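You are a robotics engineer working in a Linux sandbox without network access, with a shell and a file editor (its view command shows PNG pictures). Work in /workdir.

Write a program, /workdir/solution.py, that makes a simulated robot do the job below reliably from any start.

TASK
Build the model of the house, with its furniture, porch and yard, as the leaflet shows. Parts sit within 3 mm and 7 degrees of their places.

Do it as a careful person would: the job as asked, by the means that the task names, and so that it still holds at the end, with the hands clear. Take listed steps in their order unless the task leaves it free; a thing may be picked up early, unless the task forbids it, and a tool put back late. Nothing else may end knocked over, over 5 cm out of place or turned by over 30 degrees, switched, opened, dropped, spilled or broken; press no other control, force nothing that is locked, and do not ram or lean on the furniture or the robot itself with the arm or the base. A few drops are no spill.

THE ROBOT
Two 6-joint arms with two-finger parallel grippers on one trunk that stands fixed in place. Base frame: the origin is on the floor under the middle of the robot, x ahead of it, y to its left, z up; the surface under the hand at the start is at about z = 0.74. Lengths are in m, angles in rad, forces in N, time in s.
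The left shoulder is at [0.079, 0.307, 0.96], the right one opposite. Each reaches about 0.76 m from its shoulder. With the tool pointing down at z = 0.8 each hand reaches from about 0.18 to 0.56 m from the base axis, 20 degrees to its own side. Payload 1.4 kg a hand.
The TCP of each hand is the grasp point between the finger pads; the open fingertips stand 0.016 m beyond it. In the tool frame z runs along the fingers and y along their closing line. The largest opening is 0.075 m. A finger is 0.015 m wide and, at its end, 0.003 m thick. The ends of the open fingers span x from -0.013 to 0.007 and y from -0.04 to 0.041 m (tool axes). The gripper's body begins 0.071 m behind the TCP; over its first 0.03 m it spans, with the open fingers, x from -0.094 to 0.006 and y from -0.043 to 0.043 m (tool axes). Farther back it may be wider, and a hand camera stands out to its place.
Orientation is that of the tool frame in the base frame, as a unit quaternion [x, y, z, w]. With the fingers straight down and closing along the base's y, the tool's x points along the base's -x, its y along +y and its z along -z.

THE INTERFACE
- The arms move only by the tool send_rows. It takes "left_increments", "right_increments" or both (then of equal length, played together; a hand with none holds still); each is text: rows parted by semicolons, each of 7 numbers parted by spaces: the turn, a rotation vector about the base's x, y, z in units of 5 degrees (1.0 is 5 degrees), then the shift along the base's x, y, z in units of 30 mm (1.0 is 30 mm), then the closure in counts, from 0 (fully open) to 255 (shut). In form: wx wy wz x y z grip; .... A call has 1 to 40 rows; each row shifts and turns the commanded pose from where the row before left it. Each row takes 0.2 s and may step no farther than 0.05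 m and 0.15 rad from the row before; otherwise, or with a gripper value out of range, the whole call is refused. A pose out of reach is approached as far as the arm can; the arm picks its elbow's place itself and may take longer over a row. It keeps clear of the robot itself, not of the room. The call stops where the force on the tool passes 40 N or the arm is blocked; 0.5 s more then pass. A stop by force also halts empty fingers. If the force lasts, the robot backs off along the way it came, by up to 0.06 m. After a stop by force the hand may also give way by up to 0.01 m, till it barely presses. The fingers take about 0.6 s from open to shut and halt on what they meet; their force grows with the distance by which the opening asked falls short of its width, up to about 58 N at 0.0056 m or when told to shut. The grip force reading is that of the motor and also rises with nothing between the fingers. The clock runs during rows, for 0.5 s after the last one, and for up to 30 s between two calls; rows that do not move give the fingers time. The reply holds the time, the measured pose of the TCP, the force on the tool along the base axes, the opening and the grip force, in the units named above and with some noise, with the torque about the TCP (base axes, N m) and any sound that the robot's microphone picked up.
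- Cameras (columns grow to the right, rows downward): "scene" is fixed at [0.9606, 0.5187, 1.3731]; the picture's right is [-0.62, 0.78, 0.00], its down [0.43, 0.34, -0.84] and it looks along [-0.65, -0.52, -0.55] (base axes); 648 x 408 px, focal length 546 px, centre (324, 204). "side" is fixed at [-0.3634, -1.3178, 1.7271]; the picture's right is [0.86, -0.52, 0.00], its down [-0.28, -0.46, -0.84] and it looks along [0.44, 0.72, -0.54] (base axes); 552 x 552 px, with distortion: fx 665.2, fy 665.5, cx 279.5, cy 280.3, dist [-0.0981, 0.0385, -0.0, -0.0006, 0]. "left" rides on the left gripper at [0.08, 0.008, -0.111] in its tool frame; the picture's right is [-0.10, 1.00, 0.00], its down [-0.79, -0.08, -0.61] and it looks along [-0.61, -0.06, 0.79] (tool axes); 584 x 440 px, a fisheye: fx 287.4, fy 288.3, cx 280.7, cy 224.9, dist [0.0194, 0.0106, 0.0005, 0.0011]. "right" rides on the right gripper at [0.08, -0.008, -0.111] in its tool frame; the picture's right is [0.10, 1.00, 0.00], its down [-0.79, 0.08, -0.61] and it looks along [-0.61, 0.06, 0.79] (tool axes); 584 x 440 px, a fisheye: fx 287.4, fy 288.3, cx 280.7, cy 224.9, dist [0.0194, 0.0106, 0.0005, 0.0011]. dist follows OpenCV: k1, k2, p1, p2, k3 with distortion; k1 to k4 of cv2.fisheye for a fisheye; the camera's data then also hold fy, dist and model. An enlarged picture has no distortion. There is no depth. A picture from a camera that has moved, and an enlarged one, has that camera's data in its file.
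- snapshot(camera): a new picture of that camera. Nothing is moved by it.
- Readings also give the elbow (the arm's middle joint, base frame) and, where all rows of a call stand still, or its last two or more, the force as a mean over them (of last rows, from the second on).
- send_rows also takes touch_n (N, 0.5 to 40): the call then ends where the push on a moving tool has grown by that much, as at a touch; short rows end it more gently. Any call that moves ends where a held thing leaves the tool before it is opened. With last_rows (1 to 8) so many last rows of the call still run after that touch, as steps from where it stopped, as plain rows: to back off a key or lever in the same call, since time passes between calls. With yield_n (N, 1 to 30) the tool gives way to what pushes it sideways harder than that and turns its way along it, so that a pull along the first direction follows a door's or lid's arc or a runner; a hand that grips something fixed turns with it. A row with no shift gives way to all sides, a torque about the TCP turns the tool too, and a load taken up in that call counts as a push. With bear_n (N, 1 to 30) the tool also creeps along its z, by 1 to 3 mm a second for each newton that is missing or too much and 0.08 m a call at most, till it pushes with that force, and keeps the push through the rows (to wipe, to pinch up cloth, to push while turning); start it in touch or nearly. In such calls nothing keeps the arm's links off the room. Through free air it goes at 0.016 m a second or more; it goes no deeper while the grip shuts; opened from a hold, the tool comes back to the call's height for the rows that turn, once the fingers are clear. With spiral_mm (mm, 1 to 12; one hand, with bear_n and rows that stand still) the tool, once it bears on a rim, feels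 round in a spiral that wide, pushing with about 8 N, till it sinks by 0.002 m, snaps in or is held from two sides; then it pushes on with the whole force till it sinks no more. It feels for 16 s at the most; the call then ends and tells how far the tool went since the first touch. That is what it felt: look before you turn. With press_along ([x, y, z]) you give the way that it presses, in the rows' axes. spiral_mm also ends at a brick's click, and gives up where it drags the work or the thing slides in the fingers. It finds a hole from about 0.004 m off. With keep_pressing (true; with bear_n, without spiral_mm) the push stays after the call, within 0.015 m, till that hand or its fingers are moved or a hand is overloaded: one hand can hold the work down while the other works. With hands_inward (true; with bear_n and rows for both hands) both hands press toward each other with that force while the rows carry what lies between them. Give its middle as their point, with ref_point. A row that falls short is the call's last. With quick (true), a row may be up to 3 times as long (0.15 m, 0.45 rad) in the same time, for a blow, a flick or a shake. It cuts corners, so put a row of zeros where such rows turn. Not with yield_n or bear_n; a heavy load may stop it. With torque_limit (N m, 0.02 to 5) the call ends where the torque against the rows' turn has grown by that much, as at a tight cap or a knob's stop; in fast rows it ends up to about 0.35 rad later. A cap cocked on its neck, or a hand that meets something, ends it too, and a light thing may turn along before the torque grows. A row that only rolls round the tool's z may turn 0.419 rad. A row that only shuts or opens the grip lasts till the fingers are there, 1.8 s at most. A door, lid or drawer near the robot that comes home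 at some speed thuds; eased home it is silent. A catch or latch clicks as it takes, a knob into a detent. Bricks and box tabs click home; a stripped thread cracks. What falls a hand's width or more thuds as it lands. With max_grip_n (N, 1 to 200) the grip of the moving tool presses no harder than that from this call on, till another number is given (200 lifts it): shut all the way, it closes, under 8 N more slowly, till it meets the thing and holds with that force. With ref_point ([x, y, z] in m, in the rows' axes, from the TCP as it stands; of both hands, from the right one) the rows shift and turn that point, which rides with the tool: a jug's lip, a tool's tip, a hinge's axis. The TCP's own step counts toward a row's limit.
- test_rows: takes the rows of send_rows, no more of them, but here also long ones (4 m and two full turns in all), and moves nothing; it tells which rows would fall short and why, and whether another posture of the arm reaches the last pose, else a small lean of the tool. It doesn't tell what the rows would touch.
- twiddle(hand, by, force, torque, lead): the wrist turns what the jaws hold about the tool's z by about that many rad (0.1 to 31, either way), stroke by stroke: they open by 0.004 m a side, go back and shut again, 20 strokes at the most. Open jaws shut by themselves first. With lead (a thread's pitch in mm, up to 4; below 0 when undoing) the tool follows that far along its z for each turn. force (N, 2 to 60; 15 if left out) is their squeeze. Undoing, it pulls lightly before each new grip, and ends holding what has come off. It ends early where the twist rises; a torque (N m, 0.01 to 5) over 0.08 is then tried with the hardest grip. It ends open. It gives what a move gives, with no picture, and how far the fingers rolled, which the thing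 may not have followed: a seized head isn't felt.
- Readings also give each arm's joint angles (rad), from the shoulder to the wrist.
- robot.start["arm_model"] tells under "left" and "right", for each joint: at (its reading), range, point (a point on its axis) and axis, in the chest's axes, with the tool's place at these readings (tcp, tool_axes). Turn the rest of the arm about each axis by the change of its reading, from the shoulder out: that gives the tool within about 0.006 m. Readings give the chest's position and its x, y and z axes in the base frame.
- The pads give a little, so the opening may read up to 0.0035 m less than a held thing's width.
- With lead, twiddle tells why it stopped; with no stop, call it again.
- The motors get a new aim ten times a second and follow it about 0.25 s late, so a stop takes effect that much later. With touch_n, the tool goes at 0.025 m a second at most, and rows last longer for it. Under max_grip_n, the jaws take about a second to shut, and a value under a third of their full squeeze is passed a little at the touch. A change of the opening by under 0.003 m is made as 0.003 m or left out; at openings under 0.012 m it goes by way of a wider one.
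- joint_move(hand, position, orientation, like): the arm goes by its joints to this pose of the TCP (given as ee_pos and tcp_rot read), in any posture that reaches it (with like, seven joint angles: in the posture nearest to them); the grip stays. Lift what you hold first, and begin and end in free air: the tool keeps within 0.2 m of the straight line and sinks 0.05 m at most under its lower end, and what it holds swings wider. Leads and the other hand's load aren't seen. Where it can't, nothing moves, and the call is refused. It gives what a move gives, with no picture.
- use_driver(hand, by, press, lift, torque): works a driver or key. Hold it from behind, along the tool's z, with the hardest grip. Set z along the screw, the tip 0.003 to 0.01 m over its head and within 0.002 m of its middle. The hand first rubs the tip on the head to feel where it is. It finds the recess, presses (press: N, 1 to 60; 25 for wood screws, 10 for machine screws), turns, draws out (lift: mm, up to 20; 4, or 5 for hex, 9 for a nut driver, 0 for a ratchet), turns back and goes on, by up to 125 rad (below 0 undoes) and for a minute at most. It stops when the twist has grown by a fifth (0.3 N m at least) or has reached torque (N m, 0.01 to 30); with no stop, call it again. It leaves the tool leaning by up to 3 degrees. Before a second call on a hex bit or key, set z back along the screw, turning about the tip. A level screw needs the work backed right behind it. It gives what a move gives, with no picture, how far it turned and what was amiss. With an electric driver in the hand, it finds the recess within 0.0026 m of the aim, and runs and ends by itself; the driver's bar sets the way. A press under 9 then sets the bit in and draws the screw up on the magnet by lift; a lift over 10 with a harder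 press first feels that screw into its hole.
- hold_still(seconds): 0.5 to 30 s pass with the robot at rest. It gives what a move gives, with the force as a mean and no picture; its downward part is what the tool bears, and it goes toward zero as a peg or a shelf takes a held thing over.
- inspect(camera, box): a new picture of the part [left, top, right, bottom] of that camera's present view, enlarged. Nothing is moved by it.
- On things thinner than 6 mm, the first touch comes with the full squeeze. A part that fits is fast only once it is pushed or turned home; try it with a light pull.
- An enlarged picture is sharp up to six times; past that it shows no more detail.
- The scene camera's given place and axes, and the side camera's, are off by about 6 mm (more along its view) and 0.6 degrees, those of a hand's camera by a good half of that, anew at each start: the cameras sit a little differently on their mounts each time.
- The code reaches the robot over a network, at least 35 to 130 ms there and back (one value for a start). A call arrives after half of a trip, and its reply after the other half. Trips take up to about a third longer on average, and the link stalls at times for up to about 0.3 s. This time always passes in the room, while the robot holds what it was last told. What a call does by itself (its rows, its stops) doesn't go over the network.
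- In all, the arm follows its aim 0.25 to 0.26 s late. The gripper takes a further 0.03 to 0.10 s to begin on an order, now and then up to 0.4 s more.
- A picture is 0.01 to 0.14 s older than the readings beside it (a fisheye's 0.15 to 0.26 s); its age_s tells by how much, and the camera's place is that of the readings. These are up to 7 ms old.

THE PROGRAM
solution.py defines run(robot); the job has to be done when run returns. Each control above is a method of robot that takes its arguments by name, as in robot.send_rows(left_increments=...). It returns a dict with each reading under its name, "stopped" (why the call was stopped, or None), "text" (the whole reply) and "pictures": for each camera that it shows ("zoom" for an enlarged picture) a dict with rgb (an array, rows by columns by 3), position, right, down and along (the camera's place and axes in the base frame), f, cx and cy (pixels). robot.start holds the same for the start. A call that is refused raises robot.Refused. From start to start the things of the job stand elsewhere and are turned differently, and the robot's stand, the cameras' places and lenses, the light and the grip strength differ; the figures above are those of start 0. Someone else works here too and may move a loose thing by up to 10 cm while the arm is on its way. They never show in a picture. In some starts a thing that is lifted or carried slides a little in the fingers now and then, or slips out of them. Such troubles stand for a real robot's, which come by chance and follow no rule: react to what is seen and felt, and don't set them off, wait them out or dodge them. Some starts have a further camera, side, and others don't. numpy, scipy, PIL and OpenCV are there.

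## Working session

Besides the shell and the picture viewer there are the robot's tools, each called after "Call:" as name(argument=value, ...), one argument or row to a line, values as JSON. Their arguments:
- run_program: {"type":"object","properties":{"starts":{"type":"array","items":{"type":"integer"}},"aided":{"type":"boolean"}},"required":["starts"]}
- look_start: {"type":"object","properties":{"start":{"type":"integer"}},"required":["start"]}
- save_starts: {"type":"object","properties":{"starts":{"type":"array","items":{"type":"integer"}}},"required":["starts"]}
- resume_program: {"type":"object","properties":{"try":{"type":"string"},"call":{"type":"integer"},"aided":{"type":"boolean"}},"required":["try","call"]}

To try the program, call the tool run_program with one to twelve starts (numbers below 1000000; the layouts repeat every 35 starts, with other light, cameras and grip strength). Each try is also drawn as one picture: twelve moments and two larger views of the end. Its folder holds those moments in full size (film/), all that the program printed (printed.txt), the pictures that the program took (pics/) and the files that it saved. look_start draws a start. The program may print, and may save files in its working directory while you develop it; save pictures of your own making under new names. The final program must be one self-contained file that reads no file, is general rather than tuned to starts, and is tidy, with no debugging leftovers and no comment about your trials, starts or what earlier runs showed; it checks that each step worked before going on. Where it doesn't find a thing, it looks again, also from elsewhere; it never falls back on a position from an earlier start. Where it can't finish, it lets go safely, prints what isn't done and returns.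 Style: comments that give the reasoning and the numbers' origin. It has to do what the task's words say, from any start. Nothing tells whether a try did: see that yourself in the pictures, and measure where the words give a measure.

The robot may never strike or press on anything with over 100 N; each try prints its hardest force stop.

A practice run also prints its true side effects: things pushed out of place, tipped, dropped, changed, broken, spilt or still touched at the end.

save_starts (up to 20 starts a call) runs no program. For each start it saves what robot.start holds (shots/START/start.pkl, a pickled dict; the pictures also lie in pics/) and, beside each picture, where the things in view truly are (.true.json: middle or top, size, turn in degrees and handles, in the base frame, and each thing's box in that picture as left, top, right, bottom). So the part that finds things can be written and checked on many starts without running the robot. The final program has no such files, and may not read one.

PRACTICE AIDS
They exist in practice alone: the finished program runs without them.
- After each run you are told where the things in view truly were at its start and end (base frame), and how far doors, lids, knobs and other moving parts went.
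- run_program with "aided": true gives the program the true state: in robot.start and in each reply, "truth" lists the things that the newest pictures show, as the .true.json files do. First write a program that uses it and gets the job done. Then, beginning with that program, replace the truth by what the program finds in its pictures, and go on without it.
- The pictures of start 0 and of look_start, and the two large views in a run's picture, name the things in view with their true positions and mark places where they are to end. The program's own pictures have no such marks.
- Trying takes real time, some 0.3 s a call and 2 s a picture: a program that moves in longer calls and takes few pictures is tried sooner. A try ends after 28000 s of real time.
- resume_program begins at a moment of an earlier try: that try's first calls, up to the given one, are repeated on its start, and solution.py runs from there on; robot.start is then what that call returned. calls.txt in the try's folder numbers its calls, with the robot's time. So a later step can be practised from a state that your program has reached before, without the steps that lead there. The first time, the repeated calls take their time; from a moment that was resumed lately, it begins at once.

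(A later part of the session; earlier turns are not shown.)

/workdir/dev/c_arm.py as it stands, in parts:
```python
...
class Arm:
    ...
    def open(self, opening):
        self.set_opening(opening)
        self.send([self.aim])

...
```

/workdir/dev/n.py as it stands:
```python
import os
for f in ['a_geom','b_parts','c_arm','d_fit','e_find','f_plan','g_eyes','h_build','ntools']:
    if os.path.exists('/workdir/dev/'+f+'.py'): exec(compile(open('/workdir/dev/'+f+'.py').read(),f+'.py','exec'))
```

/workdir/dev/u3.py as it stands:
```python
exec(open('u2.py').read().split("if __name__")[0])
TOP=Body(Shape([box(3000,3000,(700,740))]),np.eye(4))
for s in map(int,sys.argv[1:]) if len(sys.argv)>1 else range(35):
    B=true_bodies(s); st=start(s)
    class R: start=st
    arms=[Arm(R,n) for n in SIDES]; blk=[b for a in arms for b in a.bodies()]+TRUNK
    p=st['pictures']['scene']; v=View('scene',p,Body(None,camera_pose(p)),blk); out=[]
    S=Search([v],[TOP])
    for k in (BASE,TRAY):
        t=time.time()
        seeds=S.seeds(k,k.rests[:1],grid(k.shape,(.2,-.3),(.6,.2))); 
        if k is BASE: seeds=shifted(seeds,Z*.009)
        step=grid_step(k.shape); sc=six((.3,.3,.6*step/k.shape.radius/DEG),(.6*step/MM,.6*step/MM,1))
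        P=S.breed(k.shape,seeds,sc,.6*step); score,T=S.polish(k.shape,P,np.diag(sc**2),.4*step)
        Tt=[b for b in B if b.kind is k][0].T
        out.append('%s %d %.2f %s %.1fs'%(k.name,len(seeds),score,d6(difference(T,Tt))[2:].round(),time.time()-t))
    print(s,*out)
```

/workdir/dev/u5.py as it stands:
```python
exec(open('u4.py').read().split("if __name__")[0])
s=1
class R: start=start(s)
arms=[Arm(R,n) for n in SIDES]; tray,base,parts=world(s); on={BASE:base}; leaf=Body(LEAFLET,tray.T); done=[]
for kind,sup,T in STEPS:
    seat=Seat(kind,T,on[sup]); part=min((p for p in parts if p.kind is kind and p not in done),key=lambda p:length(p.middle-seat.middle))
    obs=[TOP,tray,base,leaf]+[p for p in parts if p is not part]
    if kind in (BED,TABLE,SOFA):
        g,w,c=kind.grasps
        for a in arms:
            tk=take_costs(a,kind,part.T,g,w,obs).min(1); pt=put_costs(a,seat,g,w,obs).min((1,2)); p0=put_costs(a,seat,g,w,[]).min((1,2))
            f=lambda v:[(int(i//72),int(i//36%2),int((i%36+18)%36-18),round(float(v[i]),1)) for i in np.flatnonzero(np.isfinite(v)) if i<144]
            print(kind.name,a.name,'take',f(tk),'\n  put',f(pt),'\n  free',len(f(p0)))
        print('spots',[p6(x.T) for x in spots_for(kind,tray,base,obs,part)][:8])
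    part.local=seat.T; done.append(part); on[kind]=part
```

```bash
cd /workdir/dev; cat >> ntools.py <<'E'
def use(f): exec(compile(open('/workdir/dev/'+f).read().rsplit("\nif __name__",1)[0],f,'exec'),globals())
E
sed -i "1s/.*/exec(open('n.py').read()); use('u2.py')/" u3.py u4.py; sed -i "1s/.*/exec(open('n.py').read()); use('u4.py')/" u5.py; sed -i "1s/.*/if 'MM' not in globals(): exec(open('n.py').read())/" u2.py; sed -i "1s/.*/if 'MM' not in globals(): exec(open('n.py').read())\nuse('u2.py')/" u4.py; python3 u5.py
```

```text
sofa left take [(0, 0, -5, 2.9), (0, 0, -4, 1.5), (0, 0, -3, 0.5), (0, 0, -2, 0.3), (1, 1, 0, 0.0), (1, 1, 1, 0.0), (1, 1, 2, 0.2), (1, 1, -1, 0.7)] 
  put [(0, 0, 0, 0.8), (0, 0, -1, 1.5), (1, 1, 0, 0.6), (1, 1, -2, 1.8), (1, 1, -1, 1.2)] 
  free 16
sofa right take [] 
  put [(0, 1, 0, 0.8), (0, 1, 1, 1.3), (0, 1, -1, 1.5), (1, 1, 0, 0.6), (1, 1, 1, 1.3), (1, 1, -2, 1.8), (1, 1, -1, 1.2)] 
  free 17
spots ['(479.3 54.1 756.5 yaw -68.5 lean 0.0)', '(440.6 -486.6 756.5 yaw -0.5 lean 0.0)', '(273.8 2.1 778.5 yaw -104.6 lean 0.0)', '(179.4 321.8 756.5 yaw -56.5 lean 0.0)', '(418.3 62.5 778.5 yaw 172.9 lean 0.0)', '(298.5 -136.0 778.5 yaw -87.5 lean 0.0)', '(315.9 334.2 756.5 yaw -10.2 lean 0.0)', '(180.8 352.5 756.5 yaw -80.6 lean 0.0)']
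table left take [(0, 0, 0, 0.0), (0, 0, 1, 1.6), (0, 1, 0, 0.0), (0, 1, 1, 1.6), (1, 0, 0, 0.1), (1, 0, 1, 0.0), (1, 0, 2, 0.2), (1, 0, 3, 0.4), (1, 0, 4, 1.2), (1, 1, 0, 0.1), (1, 1, 1, 0.0), (1, 1, 2, 0.2), (1, 1, 3, 0.4), (1, 1, 4, 1.2)] 
  put [(0, 0, -5, 1.2), (0, 0, -4, 0.8), (0, 0, -3, 0.4), (0, 0, -2, 0.2), (0, 0, -1, 0.0), (0, 1, -5, 1.2), (0, 1, -4, 0.8), (0, 1, -3, 0.4), (0, 1, -2, 0.2), (0, 1, -1, 0.0), (1, 0, -5, 1.2), (1, 0, -4, 0.8), (1, 0, -3, 0.4), (1, 0, -2, 0.2), (1, 0, -1, 0.0), (1, 1, -5, 1.2), (1, 1, -4, 0.8), (1, 1, -3, 0.4), (1, 1, -2, 0.2), (1, 1, -1, 0.0)] 
  free 28
table right take [] 
  put [(0, 0, 0, 0.0), (0, 0, 1, 0.0), (0, 0, -5, 1.2), (0, 0, -4, 0.8), (0, 0, -3, 0.4), (0, 0, -2, 0.2), (0, 0, -1, 0.0), (0, 1, 0, 0.0), (0, 1, 1, 0.0), (0, 1, -5, 1.2), (0, 1, -4, 0.8), (0, 1, -3, 0.4), (0, 1, -2, 0.2), (0, 1, -1, 0.0), (1, 0, 0, 0.0), (1, 0, 1, 0.0), (1, 0, 2, 0.5), (1, 0, -5, 1.8), (1, 0, -4, 0.8), (1, 0, -3, 0.4), (1, 0, -2, 0.2), (1, 0, -1, 0.0), (1, 1, 0, 0.0), (1, 1, 1, 0.0), (1, 1, 2, 0.5), (1, 1, -5, 1.8), (1, 1, -4, 0.8), (1, 1, -3, 0.4), (1, 1, -2, 0.2), (1, 1, -1, 0.0)] 
  free 46
spots ['(321.0 -302.5 756.5 yaw 175.9 lean 0.0)', '(392.3 59.7 778.5 yaw 93.0 lean 0.0)', '(180.6 70.3 756.5 yaw 70.5 lean 0.0)', '(362.9 110.9 756.5 yaw -77.0 lean 0.0)', '(479.6 89.1 756.5 yaw 172.8 lean 0.0)', '(343.1 51.7 778.5 yaw 98.7 lean 0.0)', '(361.3 -159.1 778.5 yaw -95.2 lean 0.0)', '(257.6 347.4 756.5 yaw 155.0 lean 0.0)']
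bed left take [(0, 0, 0, 1.5), (0, 0, -4, 1.3), (0, 0, -3, 0.4), (0, 0, -2, 0.2), (0, 0, -1, 0.0), (0, 1, 0, 0.0), (0, 1, 1, 0.0), (0, 1, 2, 0.2), (0, 1, 3, 0.4), (0, 1, 4, 0.8), (0, 1, -3, 2.4), (0, 1, -2, 0.5), (0, 1, -1, 0.0), (1, 0, 0, 0.0), (1, 0, 1, 0.0), (1, 0, -4, 0.9), (1, 0, -3, 0.4), (1, 0, -2, 0.2), (1, 0, -1, 0.0)] 
  put [] 
  free 14
bed right take [] 
  put [(1, 0, 2, 2.9), (1, 0, 3, 2.7), (1, 0, 4, 2.7), (1, 1, 0, 0.8), (1, 1, 1, 1.4), (1, 1, -1, 1.5)] 
  free 25
spots ['(228.5 -242.5 756.5 yaw -12.6 lean 0.0)', '(189.7 72.0 756.5 yaw 1.8 lean 0.0)', '(221.5 -355.3 756.5 yaw 103.7 lean 0.0)', '(321.2 -154.1 778.5 yaw 73.3 lean 0.0)', '(351.2 55.4 778.5 yaw -65.1 lean 0.0)', '(476.8 323.0 756.5 yaw 155.1 lean 0.0)', '(207.8 311.8 756.5 yaw -25.2 lean 0.0)', '(461.9 352.6 756.5 yaw -68.9 lean 0.0)']
```

```bash
cd /workdir; ls -la dev; wc -l dev/[a-h]_*.py; cat dev/a_geom.py
```

```text
total 78412
drwxr-xr-x 3 agent agent     4096 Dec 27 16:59 .
drwxr-xr-x 8 agent agent     4096 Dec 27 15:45 ..
-rw-r--r-- 1 agent agent    12159 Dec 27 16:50 a_geom.py
-rw-r--r-- 1 agent agent    11103 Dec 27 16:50 b_parts.py
-rw-r--r-- 1 agent agent    15957 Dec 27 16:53 c_arm.py
-rw-r--r-- 1 agent agent    10235 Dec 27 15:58 c_fit.py
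-rw-r--r-- 1 agent agent     6205 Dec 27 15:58 d_arm.py
-rw-r--r-- 1 agent agent     9531 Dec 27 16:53 d_fit.py
-rw-r--r-- 1 agent agent    39443 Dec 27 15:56 data67.pkl
-rw-r--r-- 1 agent agent     1122 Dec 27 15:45 e1.py
-rw-r--r-- 1 agent agent     2026 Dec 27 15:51 e2.py
-rw-r--r-- 1 agent agent      883 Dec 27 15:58 e3.py
-rw-r--r-- 1 agent agent     2388 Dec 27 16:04 e4.py
-rw-r--r-- 1 agent agent     3194 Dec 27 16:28 e5.py
-rw-r--r-- 1 agent agent     1266 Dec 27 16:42 e6.py
-rw-r--r-- 1 agent agent 79952499 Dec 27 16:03 e7.pkl
-rw-r--r-- 1 agent agent    10019 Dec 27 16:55 e_find.py
-rw-r--r-- 1 agent agent    11979 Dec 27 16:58 f_plan.py
-rw-r--r-- 1 agent agent      129 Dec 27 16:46 h.py
-rw-r--r-- 1 agent agent     4189 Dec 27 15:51 kin.py
-rw-r--r-- 1 agent agent      457 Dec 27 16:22 mount1.pkl
-rw-r--r-- 1 agent agent      218 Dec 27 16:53 n.py
-rw-r--r-- 1 agent agent     2708 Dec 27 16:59 ntools.py
drwxr-xr-x 2 agent agent     4096 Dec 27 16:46 old
-rw-r--r-- 1 agent agent      717 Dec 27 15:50 t1.py
-rw-r--r-- 1 agent agent     1448 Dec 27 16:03 t10.py
-rw-r--r-- 1 agent agent      861 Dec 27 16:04 t11.py
-rw-r--r-- 1 agent agent      366 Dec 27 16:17 t12.py
-rw-r--r-- 1 agent agent      420 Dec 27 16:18 t13.py
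-rw-r--r-- 1 agent agent     2810 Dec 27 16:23 t14.py
-rw-r--r-- 1 agent agent      876 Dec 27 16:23 t15.py
-rw-r--r-- 1 agent agent     1347 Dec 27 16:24 t16.py
-rw-r--r-- 1 agent agent     2064 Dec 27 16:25 t17.py
-rw-r--r-- 1 agent agent     1255 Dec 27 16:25 t18.py
-rw-r--r-- 1 agent agent      392 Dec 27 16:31 t19.py
-rw-r--r-- 1 agent agent      293 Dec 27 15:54 t2.py
-rw-r--r-- 1 agent agent     1410 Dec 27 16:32 t20.py
-rw-r--r-- 1 agent agent      521 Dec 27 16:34 t21.py
-rw-r--r-- 1 agent agent      945 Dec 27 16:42 t22.py
-rw-r--r-- 1 agent agent      213 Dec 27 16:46 t23.py
-rw-r--r-- 1 agent agent     1996 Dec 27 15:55 t3.py
-rw-r--r-- 1 agent agent      952 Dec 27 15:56 t4.py
-rw-r--r-- 1 agent agent     1946 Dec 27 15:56 t5.py
-rw-r--r-- 1 agent agent      647 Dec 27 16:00 t6.py
-rw-r--r-- 1 agent agent     1928 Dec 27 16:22 t7.py
-rw-r--r-- 1 agent agent      220 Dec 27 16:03 t8.py
-rw-r--r-- 1 agent agent     1304 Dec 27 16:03 t9.py
-rw-r--r-- 1 agent agent      276 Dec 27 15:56 th_left.pkl
-rw-r--r-- 1 agent agent      276 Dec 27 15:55 th_right.pkl
-rw-r--r-- 1 agent agent     6149 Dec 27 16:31 tools.py
-rw-r--r-- 1 agent agent      623 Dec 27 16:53 u1.py
-rw-r--r-- 1 agent agent     2261 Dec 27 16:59 u2.py
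-rw-r--r-- 1 agent agent      956 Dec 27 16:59 u3.py
-rw-r--r-- 1 agent agent     3559 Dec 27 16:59 u4.py
-rw-r--r-- 1 agent agent      990 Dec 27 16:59 u5.py
-rw-r--r-- 1 agent agent     4504 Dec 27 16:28 x_exp.py
  280 dev/a_geom.py
  169 dev/b_parts.py
  297 dev/c_arm.py
  201 dev/c_fit.py
  117 dev/d_arm.py
  185 dev/d_fit.py
  167 dev/e_find.py
  215 dev/f_plan.py
 1631 total
import functools
import itertools

import cv2
import numpy as np
from scipy.optimize import linear_sum_assignment
from scipy.sparse.csgraph import dijkstra
from scipy.spatial import ConvexHull
from scipy.spatial.transform import Rotation

MM = 1e-3
DEG = np.pi / 180
X, Y, Z = np.eye(3)
RANDOM = np.random.default_rng(0)


class Trouble(Exception):
    """A step didn't work out; the builder takes stock and tries again."""


# ----------------------------------------------------------------------------------------------
# Poses are 4 x 4 matrices, or stacks of them. A change of pose is six numbers: a turn, a shift.
# ----------------------------------------------------------------------------------------------

def turn(vector):
    vector = np.array(vector, float)
    if vector.ndim == 1:
        return cv2.Rodrigues(vector)[0]
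    return Rotation.from_rotvec(vector.reshape(-1, 3)).as_matrix().reshape(*vector.shape, 3)


def about(axis, radians):
    """The rotation about x, y or z (0, 1, 2)."""
    i, j = (axis + 1) % 3, (axis + 2) % 3
    R = np.zeros(np.shape(radians) + (3, 3))
    R[..., axis, axis] = 1
    R[..., i, i] = R[..., j, j] = np.cos(radians)
    R[..., j, i] = np.sin(radians)
    R[..., i, j] = -R[..., j, i]
    return R


def pose(R=np.eye(3), p=(0, 0, 0)):
    T = np.zeros(np.broadcast_shapes(np.shape(R)[:-2], np.shape(p)[:-1]) + (4, 4))
    T[..., :3, :3], T[..., :3, 3], T[..., 3, 3] = R, p, 1
    return T


def at(x=0, y=0, z=0, yaw=0):
    """An upright pose from millimetres and degrees."""
    return pose(about(2, np.multiply(yaw, DEG)), np.stack(np.broadcast_arrays(x, y, z), -1) * MM)


def inv(T):
    R = T[..., :3, :3].swapaxes(-1, -2)
    return pose(R, -(R @ T[..., :3, 3:])[..., 0])


def apply(T, points):
    points = np.asarray(points)
    if points.ndim == 1:
        return T[..., :3, :3] @ points + T[..., :3, 3]
    return points @ T[..., :3, :3].swapaxes(-1, -2) + T[..., None, :3, 3]


def shifted(T, shift):
    return pose(T[..., :3, :3], T[..., :3, 3] + shift)


def nudged(T, change):
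    """T turned about its own origin and shifted, both in the outer axes."""
    return pose(turn(change[..., :3]) @ T[..., :3, :3], T[..., :3, 3] + change[..., 3:])


def difference(T, origin):
    """The change that nudges origin to T."""
    R = T[..., :3, :3] @ origin[..., :3, :3].swapaxes(-1, -2)
    turns = Rotation.from_matrix(R.reshape(-1, 3, 3)).as_rotvec().reshape(R.shape[:-1])
    return np.concatenate([turns, T[..., :3, 3] - origin[..., :3, 3]], -1)


def length(v):
    return np.sqrt(np.einsum('...i,...i', v, v))


def unit(v):
    return v / np.maximum(length(v), 1e-12)[..., None]


def angle(a, b):
    return np.arccos(np.clip((a * b).sum(-1), -1, 1))


def six(turn_deg, shift_mm):
    """Sizes for a change of pose, each given once for all axes or three times."""
    return np.r_[np.broadcast_to(turn_deg, 3) * DEG, np.broadcast_to(shift_mm, 3) * MM]


def spread(turn_deg, shift_mm):
    """The covariance of a pose from its standard deviations."""
    return np.diag(six(turn_deg, shift_mm) ** 2)


# ----------------------------------------------------------------------------------------------
# Shapes: unions of convex solids plus painted lines. They are written in mm and kept in metres.
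# ----------------------------------------------------------------------------------------------

class Solid:
    """The convex hull of some points, in one colour."""

    def __init__(self, points, colour=None):
        points = np.array(points, float) * MM
        hull = ConvexHull(points)
        same = np.abs(hull.equations[:, None] - hull.equations).max(2) < 1e-6
        first, face_of = np.unique(same.argmax(1), return_inverse=True)
        self.colour = colour
        self.planes = hull.equations[first]
        self.corners = points[hull.vertices]
        self.triangles = points[hull.simplices]
        self.edges = [(*points[list({*hull.simplices[i]} & {*hull.simplices[j]})], *self.planes[face_of[[i, j]], :3])
                      for i, neighbours in enumerate(hull.neighbors) for j in neighbours
                      if j > i and face_of[i] != face_of[j]]


def rectangle(x, y, z, centre=(0, 0)):
    return [(centre[0] + a * x / 2, centre[1] + b * y / 2, z) for a, b in ((-1, -1), (1, -1), (1, 1), (-1, 1))]


def circle(diameter, z, centre=(0, 0), n=16):
    angles = np.arange(n) * 2 * np.pi / n
    return [(centre[0] + diameter / 2 * np.cos(a), centre[1] + diameter / 2 * np.sin(a), z) for a in angles]


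def box(x, y, z, colour=None):
    """A box from its two ends along each axis; a single number is a width about zero."""
    spans = [(-s / 2, s / 2) if np.isscalar(s) else s for s in (x, y, z)]
    return Solid(list(itertools.product(*spans)), colour)


def lathe(rings, colour=None, centre=(0, 0), n=16):
    """A round solid from its (diameter, height) pairs."""
    return Solid([p for diameter, z in rings for p in circle(diameter, z, centre, n)], colour)


def outline(points, normal=Z, closed=True):
    """Painted lines or the rim of a hole, on a face with this normal."""
    points = np.array(points, float) * MM
    ends = zip(points, np.roll(points, -1, 0)) if closed else itertools.pairwise(points)
    return [(a, b, normal, normal) for a, b in ends]


class Shape:
    """patches are (low corner, high corner, colour): boxes within which the surface is painted over."""

    def __init__(self, solids, lines=(), patches=()):
        self.solids, self.patches = solids, patches
        self.corners = np.vstack([s.corners for s in solids])
        self.low, self.high = self.corners.min(0), self.corners.max(0)
        self.middle = (self.low + self.high) / 2
        self.radius = length(self.corners - self.middle).max()
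        self.planes = np.vstack([s.planes for s in solids])
        self.first = np.cumsum([0] + [len(s.planes) for s in solids[:-1]])
        edges = [e for s in solids for e in s.edges]
        self.edges = np.array(edges + list(lines))
        self.painted = np.arange(len(self.edges)) >= len(edges)

    def distance(self, points):
        """Signed distance of points; beyond corners it is on the small, safe side."""
        heights = self.planes[:, :3] @ points.T + self.planes[:, 3:]
        return np.min([part.max(0) for part in np.split(heights, self.first[1:])], 0)

    def cast(self, origin, rays):
        """Where origin + t * ray first meets the shape: t, or inf for a miss."""
        slope = rays @ self.planes[:, :3].T
        slope[np.abs(slope) < 1e-12] = 1e-12
        t = -(self.planes[:, :3] @ origin + self.planes[:, 3]) / slope
        enter = np.maximum.reduceat(np.where(slope < 0, t, -np.inf), self.first, axis=1)
        leave = np.minimum.reduceat(np.where(slope > 0, t, np.inf), self.first, axis=1)
        return np.where((enter > leave) | (enter < 0), np.inf, enter).min(1)

    def colours(self, points):
        """The name of the colour at each of these points of the surface."""
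        heights = np.maximum.reduceat(points @ self.planes[:, :3].T + self.planes[:, 3], self.first, axis=1)
        names = np.array([s.colour for s in self.solids], object)[np.abs(heights).argmin(1)]
        for low, high, colour in self.patches:
            names[np.all((points / MM > low) & (points / MM < high), 1)] = colour
        return names

    @functools.cache
    def edge_samples(self, spacing):
        """Points along the edges: place, direction, the two faces' normals and 'is painted'."""
        a, b = self.edges[:, 0], self.edges[:, 1]
        count = np.round(length(b - a) / spacing).astype(int).clip(length(b - a) > 0.3 * spacing, None)
        which = np.repeat(np.arange(len(a)), count)
        along = np.concatenate([(np.arange(n) + 0.5) / max(n, 1) for n in count])
        points = a[which] + along[:, None] * (b - a)[which]
        n1, n2, painted = self.edges[which, 2], self.edges[which, 3], self.painted[which]
        # Where two solids join flush there is no edge to be seen: the face runs on beyond it.
        keep = np.ones(len(points), bool)
        for n, m in ((n1, n2), (n2, n1)):
            beyond = points + 0.2 * MM * unit(m - n * (m * n).sum(1, keepdims=True))
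            keep &= (self.distance(beyond - 0.05 * MM * n) > 0) | (self.distance(beyond + 0.05 * MM * n) < 0)
        keep |= painted | (self.colours(points + 0.1 * MM * n1) != self.colours(points - 0.1 * MM * (n1 + n2)))
        return tuple(v[keep] for v in (points, unit(b - a)[which], n1, n2, painted))

    def seen_edges(self, eye, spacing):
        """The edge points that show from eye, were nothing in the way: place and direction."""
        points, along, n1, n2, painted = self.edge_samples(2.0 ** np.round(np.log2(spacing)))
        sight = unit(eye - points)
        c1, c2 = (n1 * sight).sum(1), (n2 * sight).sum(1)
        crease = (np.minimum(c1, c2) > 0) & ((n1 * n2).sum(1) < 0.8)
        ok = np.where(painted, c1 > 0.15, (c1 * c2 < 0) | crease) & (np.abs((along * sight).sum(1)) < 0.97)
        ok[ok] = self.cast(eye, -sight[ok]) > length(eye - points[ok]) - 0.3 * MM
        return points[ok], along[ok]

    @functools.cache
    def skin(self, spacing):
        """The corners, and points all over the surface."""
        points = []
        for a, b, c in np.vstack([s.triangles for s in self.solids]):
            n = int(np.ceil(2 * max(length(e) for e in (b - a, c - a, c - b)) / spacing))
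            i, j = np.nonzero(np.add.outer(np.arange(n + 1), np.arange(n + 1)) <= n)
            points.append(a + np.outer(i / n, b - a) + np.outer(j / n, c - a))
        points = np.vstack([self.corners] + points)
        points = points[self.distance(points) > -0.1 * MM]
        # Of each cell the point is kept that stands out most.
        points = points[np.argsort(-length(points - self.middle))]
        return points[np.unique(np.floor((points - self.middle) / spacing), axis=0, return_index=True)[1]]


class Body:
    """Something with a pose: a part, a fixture, a hand or a camera. It rides on its parent, if any."""

    def __init__(self, shape, local, parent=None):
        self.shape, self.local, self.parent = shape, local, parent

    @property
    def T(self):
        return self.parent.T @ self.local if self.parent else self.local

    @property
    def middle(self):
        return apply(self.T, self.shape.middle)

    def lineage(self):
        return [self] + (self.parent.lineage() if self.parent else [])

    def attach(self, parent, T=None):
        """Ride on another parent from now on, standing at T or where it is."""
        T = self.T if T is None else T
        self.parent, self.local = parent, inv(parent.T) @ T if parent else T

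    def cast(self, origin, rays):
        """As Shape.cast for unit rays in the outer frame; those that pass wide are sorted out first."""
        T, t = self.T, np.full(len(rays), np.inf)
        offset = apply(T, self.shape.middle) - origin
        near = offset @ offset - np.maximum(rays @ offset, 0) ** 2 < self.shape.radius ** 2
        if near.any():
            t[near] = self.shape.cast((origin - T[:3, 3]) @ T[:3, :3], rays[near] @ T[:3, :3])
        return t


def gaps(points, radii, bodies, far=0.02):
    """How far balls about these points stay from the bodies, told up to far."""
    flat = np.ascontiguousarray(points.reshape(-1, 3).T)
    radii = np.broadcast_to(radii, points.shape[:-1]).ravel()
    result = np.full(len(radii), far)
    if len(radii):
        low, high = flat - (radii + far), flat + (radii + far)
        lowest, highest = low.min(1), high.max(1)
        for body in bodies:
            T = body.T
            corners = apply(T, body.shape.corners)
            first, last = corners.min(0), corners.max(0)
            if np.all((lowest < last) & (highest > first)):
                near = np.flatnonzero(np.all((low < last[:, None]) & (high > first[:, None]), 0))
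                for chunk in np.array_split(near, len(near) // 4000 + 1):
                    distance = body.shape.distance((flat[:, chunk].T - T[:3, 3]) @ T[:3, :3])
                    result[chunk] = np.minimum(result[chunk], distance - radii[chunk])
    return result.reshape(points.shape[:-1])
```

```bash
cd /workdir; cat dev/b_parts.py
```

```text
# ----------------------------------------------------------------------------------------------
# The kit. All sizes were measured in enlarged pictures. A part's origin lies in the plane on
# which it comes to sit; its peg is below that. The front of the house is toward -y.
# ----------------------------------------------------------------------------------------------

PEG = 7.5         # mm; every peg, tab and plinth is about this long
MAT = 9           # mm; the mat's thickness
LAWN = 22         # mm; the base's thickness
TABLE_TOP = 0.74  # from the task's text; the arms are calibrated to the kit, so it needn't be exact


def peg(x, y, colour='tan', top=0, depth=PEG):
    """Pegs and holes both have 1 mm chamfers, so a peg finds its hole from 2 mm off."""
    return Solid(rectangle(x, y, top) + rectangle(x, y, 1 - depth) + rectangle(x - 2, y - 2, -depth), colour)


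def storey_lines(z, y):
    """A storey's beige floor and the rims of its four wall slots."""
    return [line for s in (-1, 1) for size, centre in (((116.6, 8.5), (0, y + 52 * s)), ((8.5, 63), (72 * s, y)))
            for line in outline(rectangle(*size, z, centre))]


def base_shape():
    lines = storey_lines(0, 28)
    for x, y, centre in ((154.4, 114.4, (0, 28)), (46.6, 20.6, (-28, 40)), (24.6, 46.6, (32, 28)),
                         (12.5, 12.5, (-19, -52)), (12.5, 12.5, (19, -52)), (14.3, 7.3, (88, -70))):
        lines += outline(rectangle(x, y, 0, centre))
    for centre in ((-101, -66), (108, 62)):
        lines += outline(circle(10, 0, centre, 8))
    for s in (-1, 1):
        lines += outline([(32.1 * s, -29, 0), (32.1 * s, -68.2, 0), (11 * s, -68.2, 0), (11 * s, -100, 0)], Z, False)
    return Shape([box(260, 200, (-LAWN, 0), 'green')], lines,
                 [((-131, -101, -23), (131, 101, -1), None), ((-77, -29, -1), (77, 85, 1), 'beige'),
                  ((-32, -100, -1), (32, -29, 1), None)])


def wall_shape(long, colour, panes, door=0):
    """panes are the windows' (middle, width); door is the width of a doorway or French window."""
    frames = [(x - w / 2, x + w / 2, 20, 50) for x, w in panes] + [(-door / 2, door / 2, 2, 48)] * (door > 0)
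    lines = [line for a, b, low, high in frames for s in (-1, 1)
             for line in outline([(a, 3 * s, low), (b, 3 * s, low), (b, 3 * s, high), (a, 3 * s, high)], Y * s)]
    patches = [((a - 3, -4, low - 3), (b + 3, 4, high + 3), None) for a, b, low, high in frames]
    return Shape([box(150 if long else 96, 6, (0, 62), colour), peg(114 if long else 60, 6)], lines, patches)


def roof_shape():
    slabs = [Solid([(x, s * y, z) for x in (-86.5, 86.5) for y, z in ((0, 46), (0, 42.4), (69.5, 1.5), (67.9, -1))], 'slate')
             for s in (-1, 1)]
    return Shape(slabs + [Solid(rectangle(156, 126, 0) + [(-78, 0, 41), (78, 0, 41)], 'blue'),
                          box(24, 24, (30, 71.5), 'chimney'),
                          Solid(rectangle(136, 96, 0) + rectangle(131, 91, -PEG), 'tan')],
                 outline(circle(11.7, 71.5, n=8)))


def tray_shape():
    """The mat with the two wall racks and the strip for the small parts, which are fixed on it."""
    holders = [box((x - a / 2, x + a / 2), (y - b / 2, y + b / 2), (0, 12), 'tan')
               for x, y, a, b in ((-62.5, 250, 165, 140), (110, 252.5, 84, 165), (10, -390, 300, 32))]
    return Shape([box(360, 900, (-MAT, 0), 'grey')] + holders)


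class Kind:
    """A sort of part.

    turns: how many ways round it fits its seat. depth: how far (mm) it sinks into it.
    holds: (point to pinch, closing axis, width, cost); a hold nearer the middle costs less.
    """
    PINCH = 9 * MM  # the fingers pinch this far beyond the TCP

    def __init__(self, name, shape, turns, holds, depth=PEG, stands=True):
        self.name, self.shape, self.holds, self.depth, self.stands = name, shape, holds, depth * MM, stands
        self.turns = at(yaw=np.arange(turns) * 360 / turns)

    def grasps(self):
        """The tool's poses in the part's frame that keep the hand clear of it; their widths and costs."""
        poses, widths, costs = [], [], []
        for point, axis, width, cost in self.holds:
            for closing in (axis, -axis):
                along = -Z if abs(axis[2]) < 0.5 else Y
                R = np.c_[np.cross(closing, along), closing, along] @ about(1, np.arange(0, 360, 10) * DEG)
                tools = pose(R, np.multiply(point, MM) - self.PINCH * R[:, :, 2])
                body = [Body(self.shape, np.eye(4))]
                wide = gaps(apply(tools, hand_points(width * MM + 12 * MM)), HAND_RADII, body).min(1)
                shut = gaps(apply(tools, hand_points(width * MM + 2 * MM)), 0, body).min(1)
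                tools = tools[(wide > 0) & (shut > 0)]
                poses, widths, costs = poses + list(tools), widths + [width * MM] * len(tools), costs + [cost] * len(tools)
        return np.array(poses), np.array(widths), np.array(costs)

    def rests(self):
        """The ways it can stand or lie on a level top, the upright one first."""
        hull = ConvexHull(self.shape.corners)
        centre = np.average([s.corners.mean(0) for s in self.shape.solids], 0,
                            [ConvexHull(s.corners).volume for s in self.shape.solids])
        normals = [-Z]
        for plane in hull.equations:
            foot = centre - plane[:3] * (plane[:3] @ centre + plane[3] + 0.02 * MM)
            balanced = (hull.equations[:, :3] @ foot + hull.equations[:, 3]).max() < 0
            if balanced and all(angle(self.turns[:, :3, :3] @ plane[:3], n).min() > 12 * DEG for n in normals):
                normals.append(plane[:3])
        rotations = [Rotation.align_vectors([-Z], [n])[0].as_matrix() for n in normals]
        return [pose(R, -(R @ self.shape.middle) * (1, 1, 0) - Z * (self.shape.corners @ R[2]).min()) for R in rotations]


def wall_kind(name, long, colour, panes, door=0):
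    end = 75 if long else 48
    holds = [((x, 0, 46), Y, 6, x / 50) for x in np.arange(0, end - 15, 14 if long else 13)]
    # For a wall that lies flat: across its height, at an end where there is no tab.
    holds += [((end - 9, y, 31), Z, 62, 3) for y in (-2.5, 2.5)]
    return Kind(name, wall_shape(long, colour, panes, door), 2, holds, stands=False)


SOFA = Kind('sofa', Shape([peg(44, 18, 'sofa'), box(49.6, 24, (0, 10.7), 'sofa'), box(49.6, (5, 12), (10.7, 21.5), 'sofa'),
                           box((-24.8, -19.8), (-12, 5), (10.7, 15.6), 'sofa'), box((19.8, 24.8), (-12, 5), (10.7, 15.6), 'sofa')]),
            1, [((0, 0, 9), Y, 24, 0.3), ((0, 1, 9.5), X, 49.6, 0), ((0, 7, 12), X, 49.6, 1), ((0, -5, 6), X, 49.6, 1)])
TABLE = Kind('table', Shape([peg(22, 44), box(24, 46, (0, 2), 'rug'), box(25.6, 49.4, (13, 21.7), 'brown'),
                             box(18, (-18, -14), (2, 13), 'brown'), box(18, (14, 18), (2, 13), 'brown')]),
             2, [((0, 0, 18), X, 25.6, 0), ((0, 0, 18), Y, 49.4, 0.3), ((6, 0, 17), Y, 49.4, 1)])
BED = Kind('bed', Shape([peg(24, 42), box(27.6, (-23.8, 21), (0, 11.6), 'yellow'), box(27.6, (21, 24.5), (0, 21.3), 'brown'),
                         box(18, (10, 19), (11.6, 15), 'white')]),
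           1, [((0, 0, 9), X, 27.6, 0), ((0, 0.3, 9), Y, 48.3, 0.3), ((-7, 0.3, 7), Y, 48.3, 1), ((7, 0.3, 7), Y, 48.3, 1)])
DOOR_WALL = wall_kind('doorway wall', True, 'brick', ((-48, 22), (48, 22)), 20)
LONG_BRICK = wall_kind('long brick wall', True, 'brick', ((-52, 16), (52, 16)), 40)
SHORT_BRICK = wall_kind('short brick wall', False, 'brick', ((-22, 18), (22, 18)))
LONG_BLUE = wall_kind('long blue wall', True, 'blue', ((-48, 18), (0, 18), (48, 18)))
SHORT_BLUE = wall_kind('short blue wall', False, 'blue', ((0, 24),))
COLUMN = Kind('column', Shape([Solid(rectangle(8, 8, 56) + rectangle(10, 10, 55) + rectangle(10, 10, -7) + rectangle(8, 8, -8), 'white')]),
              4, [((0, 0, 36), X, 10, 0), ((0, 0, 46), X, 10, 0.3), ((0, 0, 4), X, 10, 2)], 8, False)
PORCH = Kind('porch roof', Shape([box(58, 30, (0, 13), 'white'), Solid(rectangle(58, 30, 13) + [(0, -15, 25), (0, 15, 25)], 'grey')],
                                 [line for x in (-19, 19) for line in outline(rectangle(13, 13, 0, (x, 0)), -Z)]),
             2, [((0, 0, 11), Y, 30, 0), ((0, 0, 9.5), X, 58, 0.7), ((0, 7, 7), X, 58, 1.5)], 7)
SIGN = Kind('sign', Shape([peg(12, 5, 'white', 16, 8), box(36, 5.4, (16, 40), 'red')]),
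            2, [((0, 0, 28), Y, 5.4, 0), ((0, 0, 30), X, 36, 1), ((0, 1.5, 28), X, 36, 2), ((0, 0, 0), X, 12, 2)], 8, False)
TREE = Kind('tree', Shape([lathe(((6, -8), (8, -7), (8, 12)), 'trunk', n=12),
                           lathe(((14, 12), (26, 16), (25, 36), (18, 50), (4, 58)), 'leaf')]),
            16, [((0, 0, 28), X, 25.5, 0), ((0, 0, 1), X, 8, 2)], 8, False)
POT = Kind('chimney pot', Shape([lathe(((8, -6.5), (10, -5.5), (10, 0)), 'orange', n=12), lathe(((14.7, 0), (14.9, 20)), 'orange')]),
           16, [((0, 0, 11), X, 14.8, 0)], 6.5, False)
FLOOR = Kind('upper floor', Shape([box(157.7, 117.7, (0, 11), 'white'), box(21.8, 31.6, (11, 60.7), 'white'),
                                   Solid(rectangle(136, 96, 0) + rectangle(131, 91, -PEG), 'tan')],
                                  storey_lines(11, 0) + outline(rectangle(136, 96, 11)) + outline(rectangle(26.5, 44.4, 11, (42, 0))),
                                  [((-68, -48, 10), (68, 48, 12), 'beige'), ((28, -23, 10), (56, 23, 12), None)]),
             1, [((0, 0, 42), X, 21.8, 0), ((0, 0, 42), Y, 31.6, 0)])
ROOF = Kind('roof', roof_shape(), 2, [((0, 0, 59), X, 24, 0), ((0, 0, 59), Y, 24, 0)])
BASE = Kind('lawn base', base_shape(), 1, [])
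TRAY = Kind('mat', tray_shape(), 1, [])

# The leaflet's steps: the part, what it is put on, and where on that.
STEPS = ((SOFA, BASE, at(-28, 40)), (TABLE, BASE, at(32, 28)),
         (DOOR_WALL, BASE, at(0, -24)), (LONG_BRICK, BASE, at(0, 80)),
         (SHORT_BRICK, BASE, at(72, 28, 0, 90)), (SHORT_BRICK, BASE, at(-72, 28, 0, -90)),
         (COLUMN, BASE, at(-19, -52)), (COLUMN, BASE, at(19, -52)), (PORCH, BASE, at(0, -52, 49)),
         (SIGN, BASE, at(88, -70)), (TREE, BASE, at(-101, -66)), (TREE, BASE, at(108, 62)),
         (FLOOR, BASE, at(0, 28, 62)), (BED, FLOOR, at(42, 0, 11)),
         (LONG_BLUE, FLOOR, at(0, -52, 11)), (LONG_BLUE, FLOOR, at(0, 52, 11)),
         (SHORT_BLUE, FLOOR, at(72, 0, 11, 90)), (SHORT_BLUE, FLOOR, at(-72, 0, 11, -90)),
         (ROOF, FLOOR, at(0, 0, 73)), (POT, ROOF, at(0, 0, 71.5)))

# The holders on the mat: the kinds that fit each, and where they stand in it.
SLOTS = ([((DOOR_WALL, LONG_BRICK, LONG_BLUE), at(x, 250, 12, 90)) for x in (-130, -85, -40, 5)]
         + [((SHORT_BRICK, SHORT_BLUE), at(110, y, 12)) for y in (185, 230, 275, 320)]
         + [((kind,), at(x, -390, 12, 90)) for kind, x in
            ((SIGN, -120), (COLUMN, -70), (TREE, -15), (POT, 35), (TREE, 85), (COLUMN, 140))])

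# The leaflet leans back beyond the mat's far edge; this wedge holds it with room to spare.
LEAFLET = Shape([Solid([(x, y, z) for y in (-330, 310) for x, z in ((195, -MAT), (300, 280), (450, 280), (450, -MAT))])])
```

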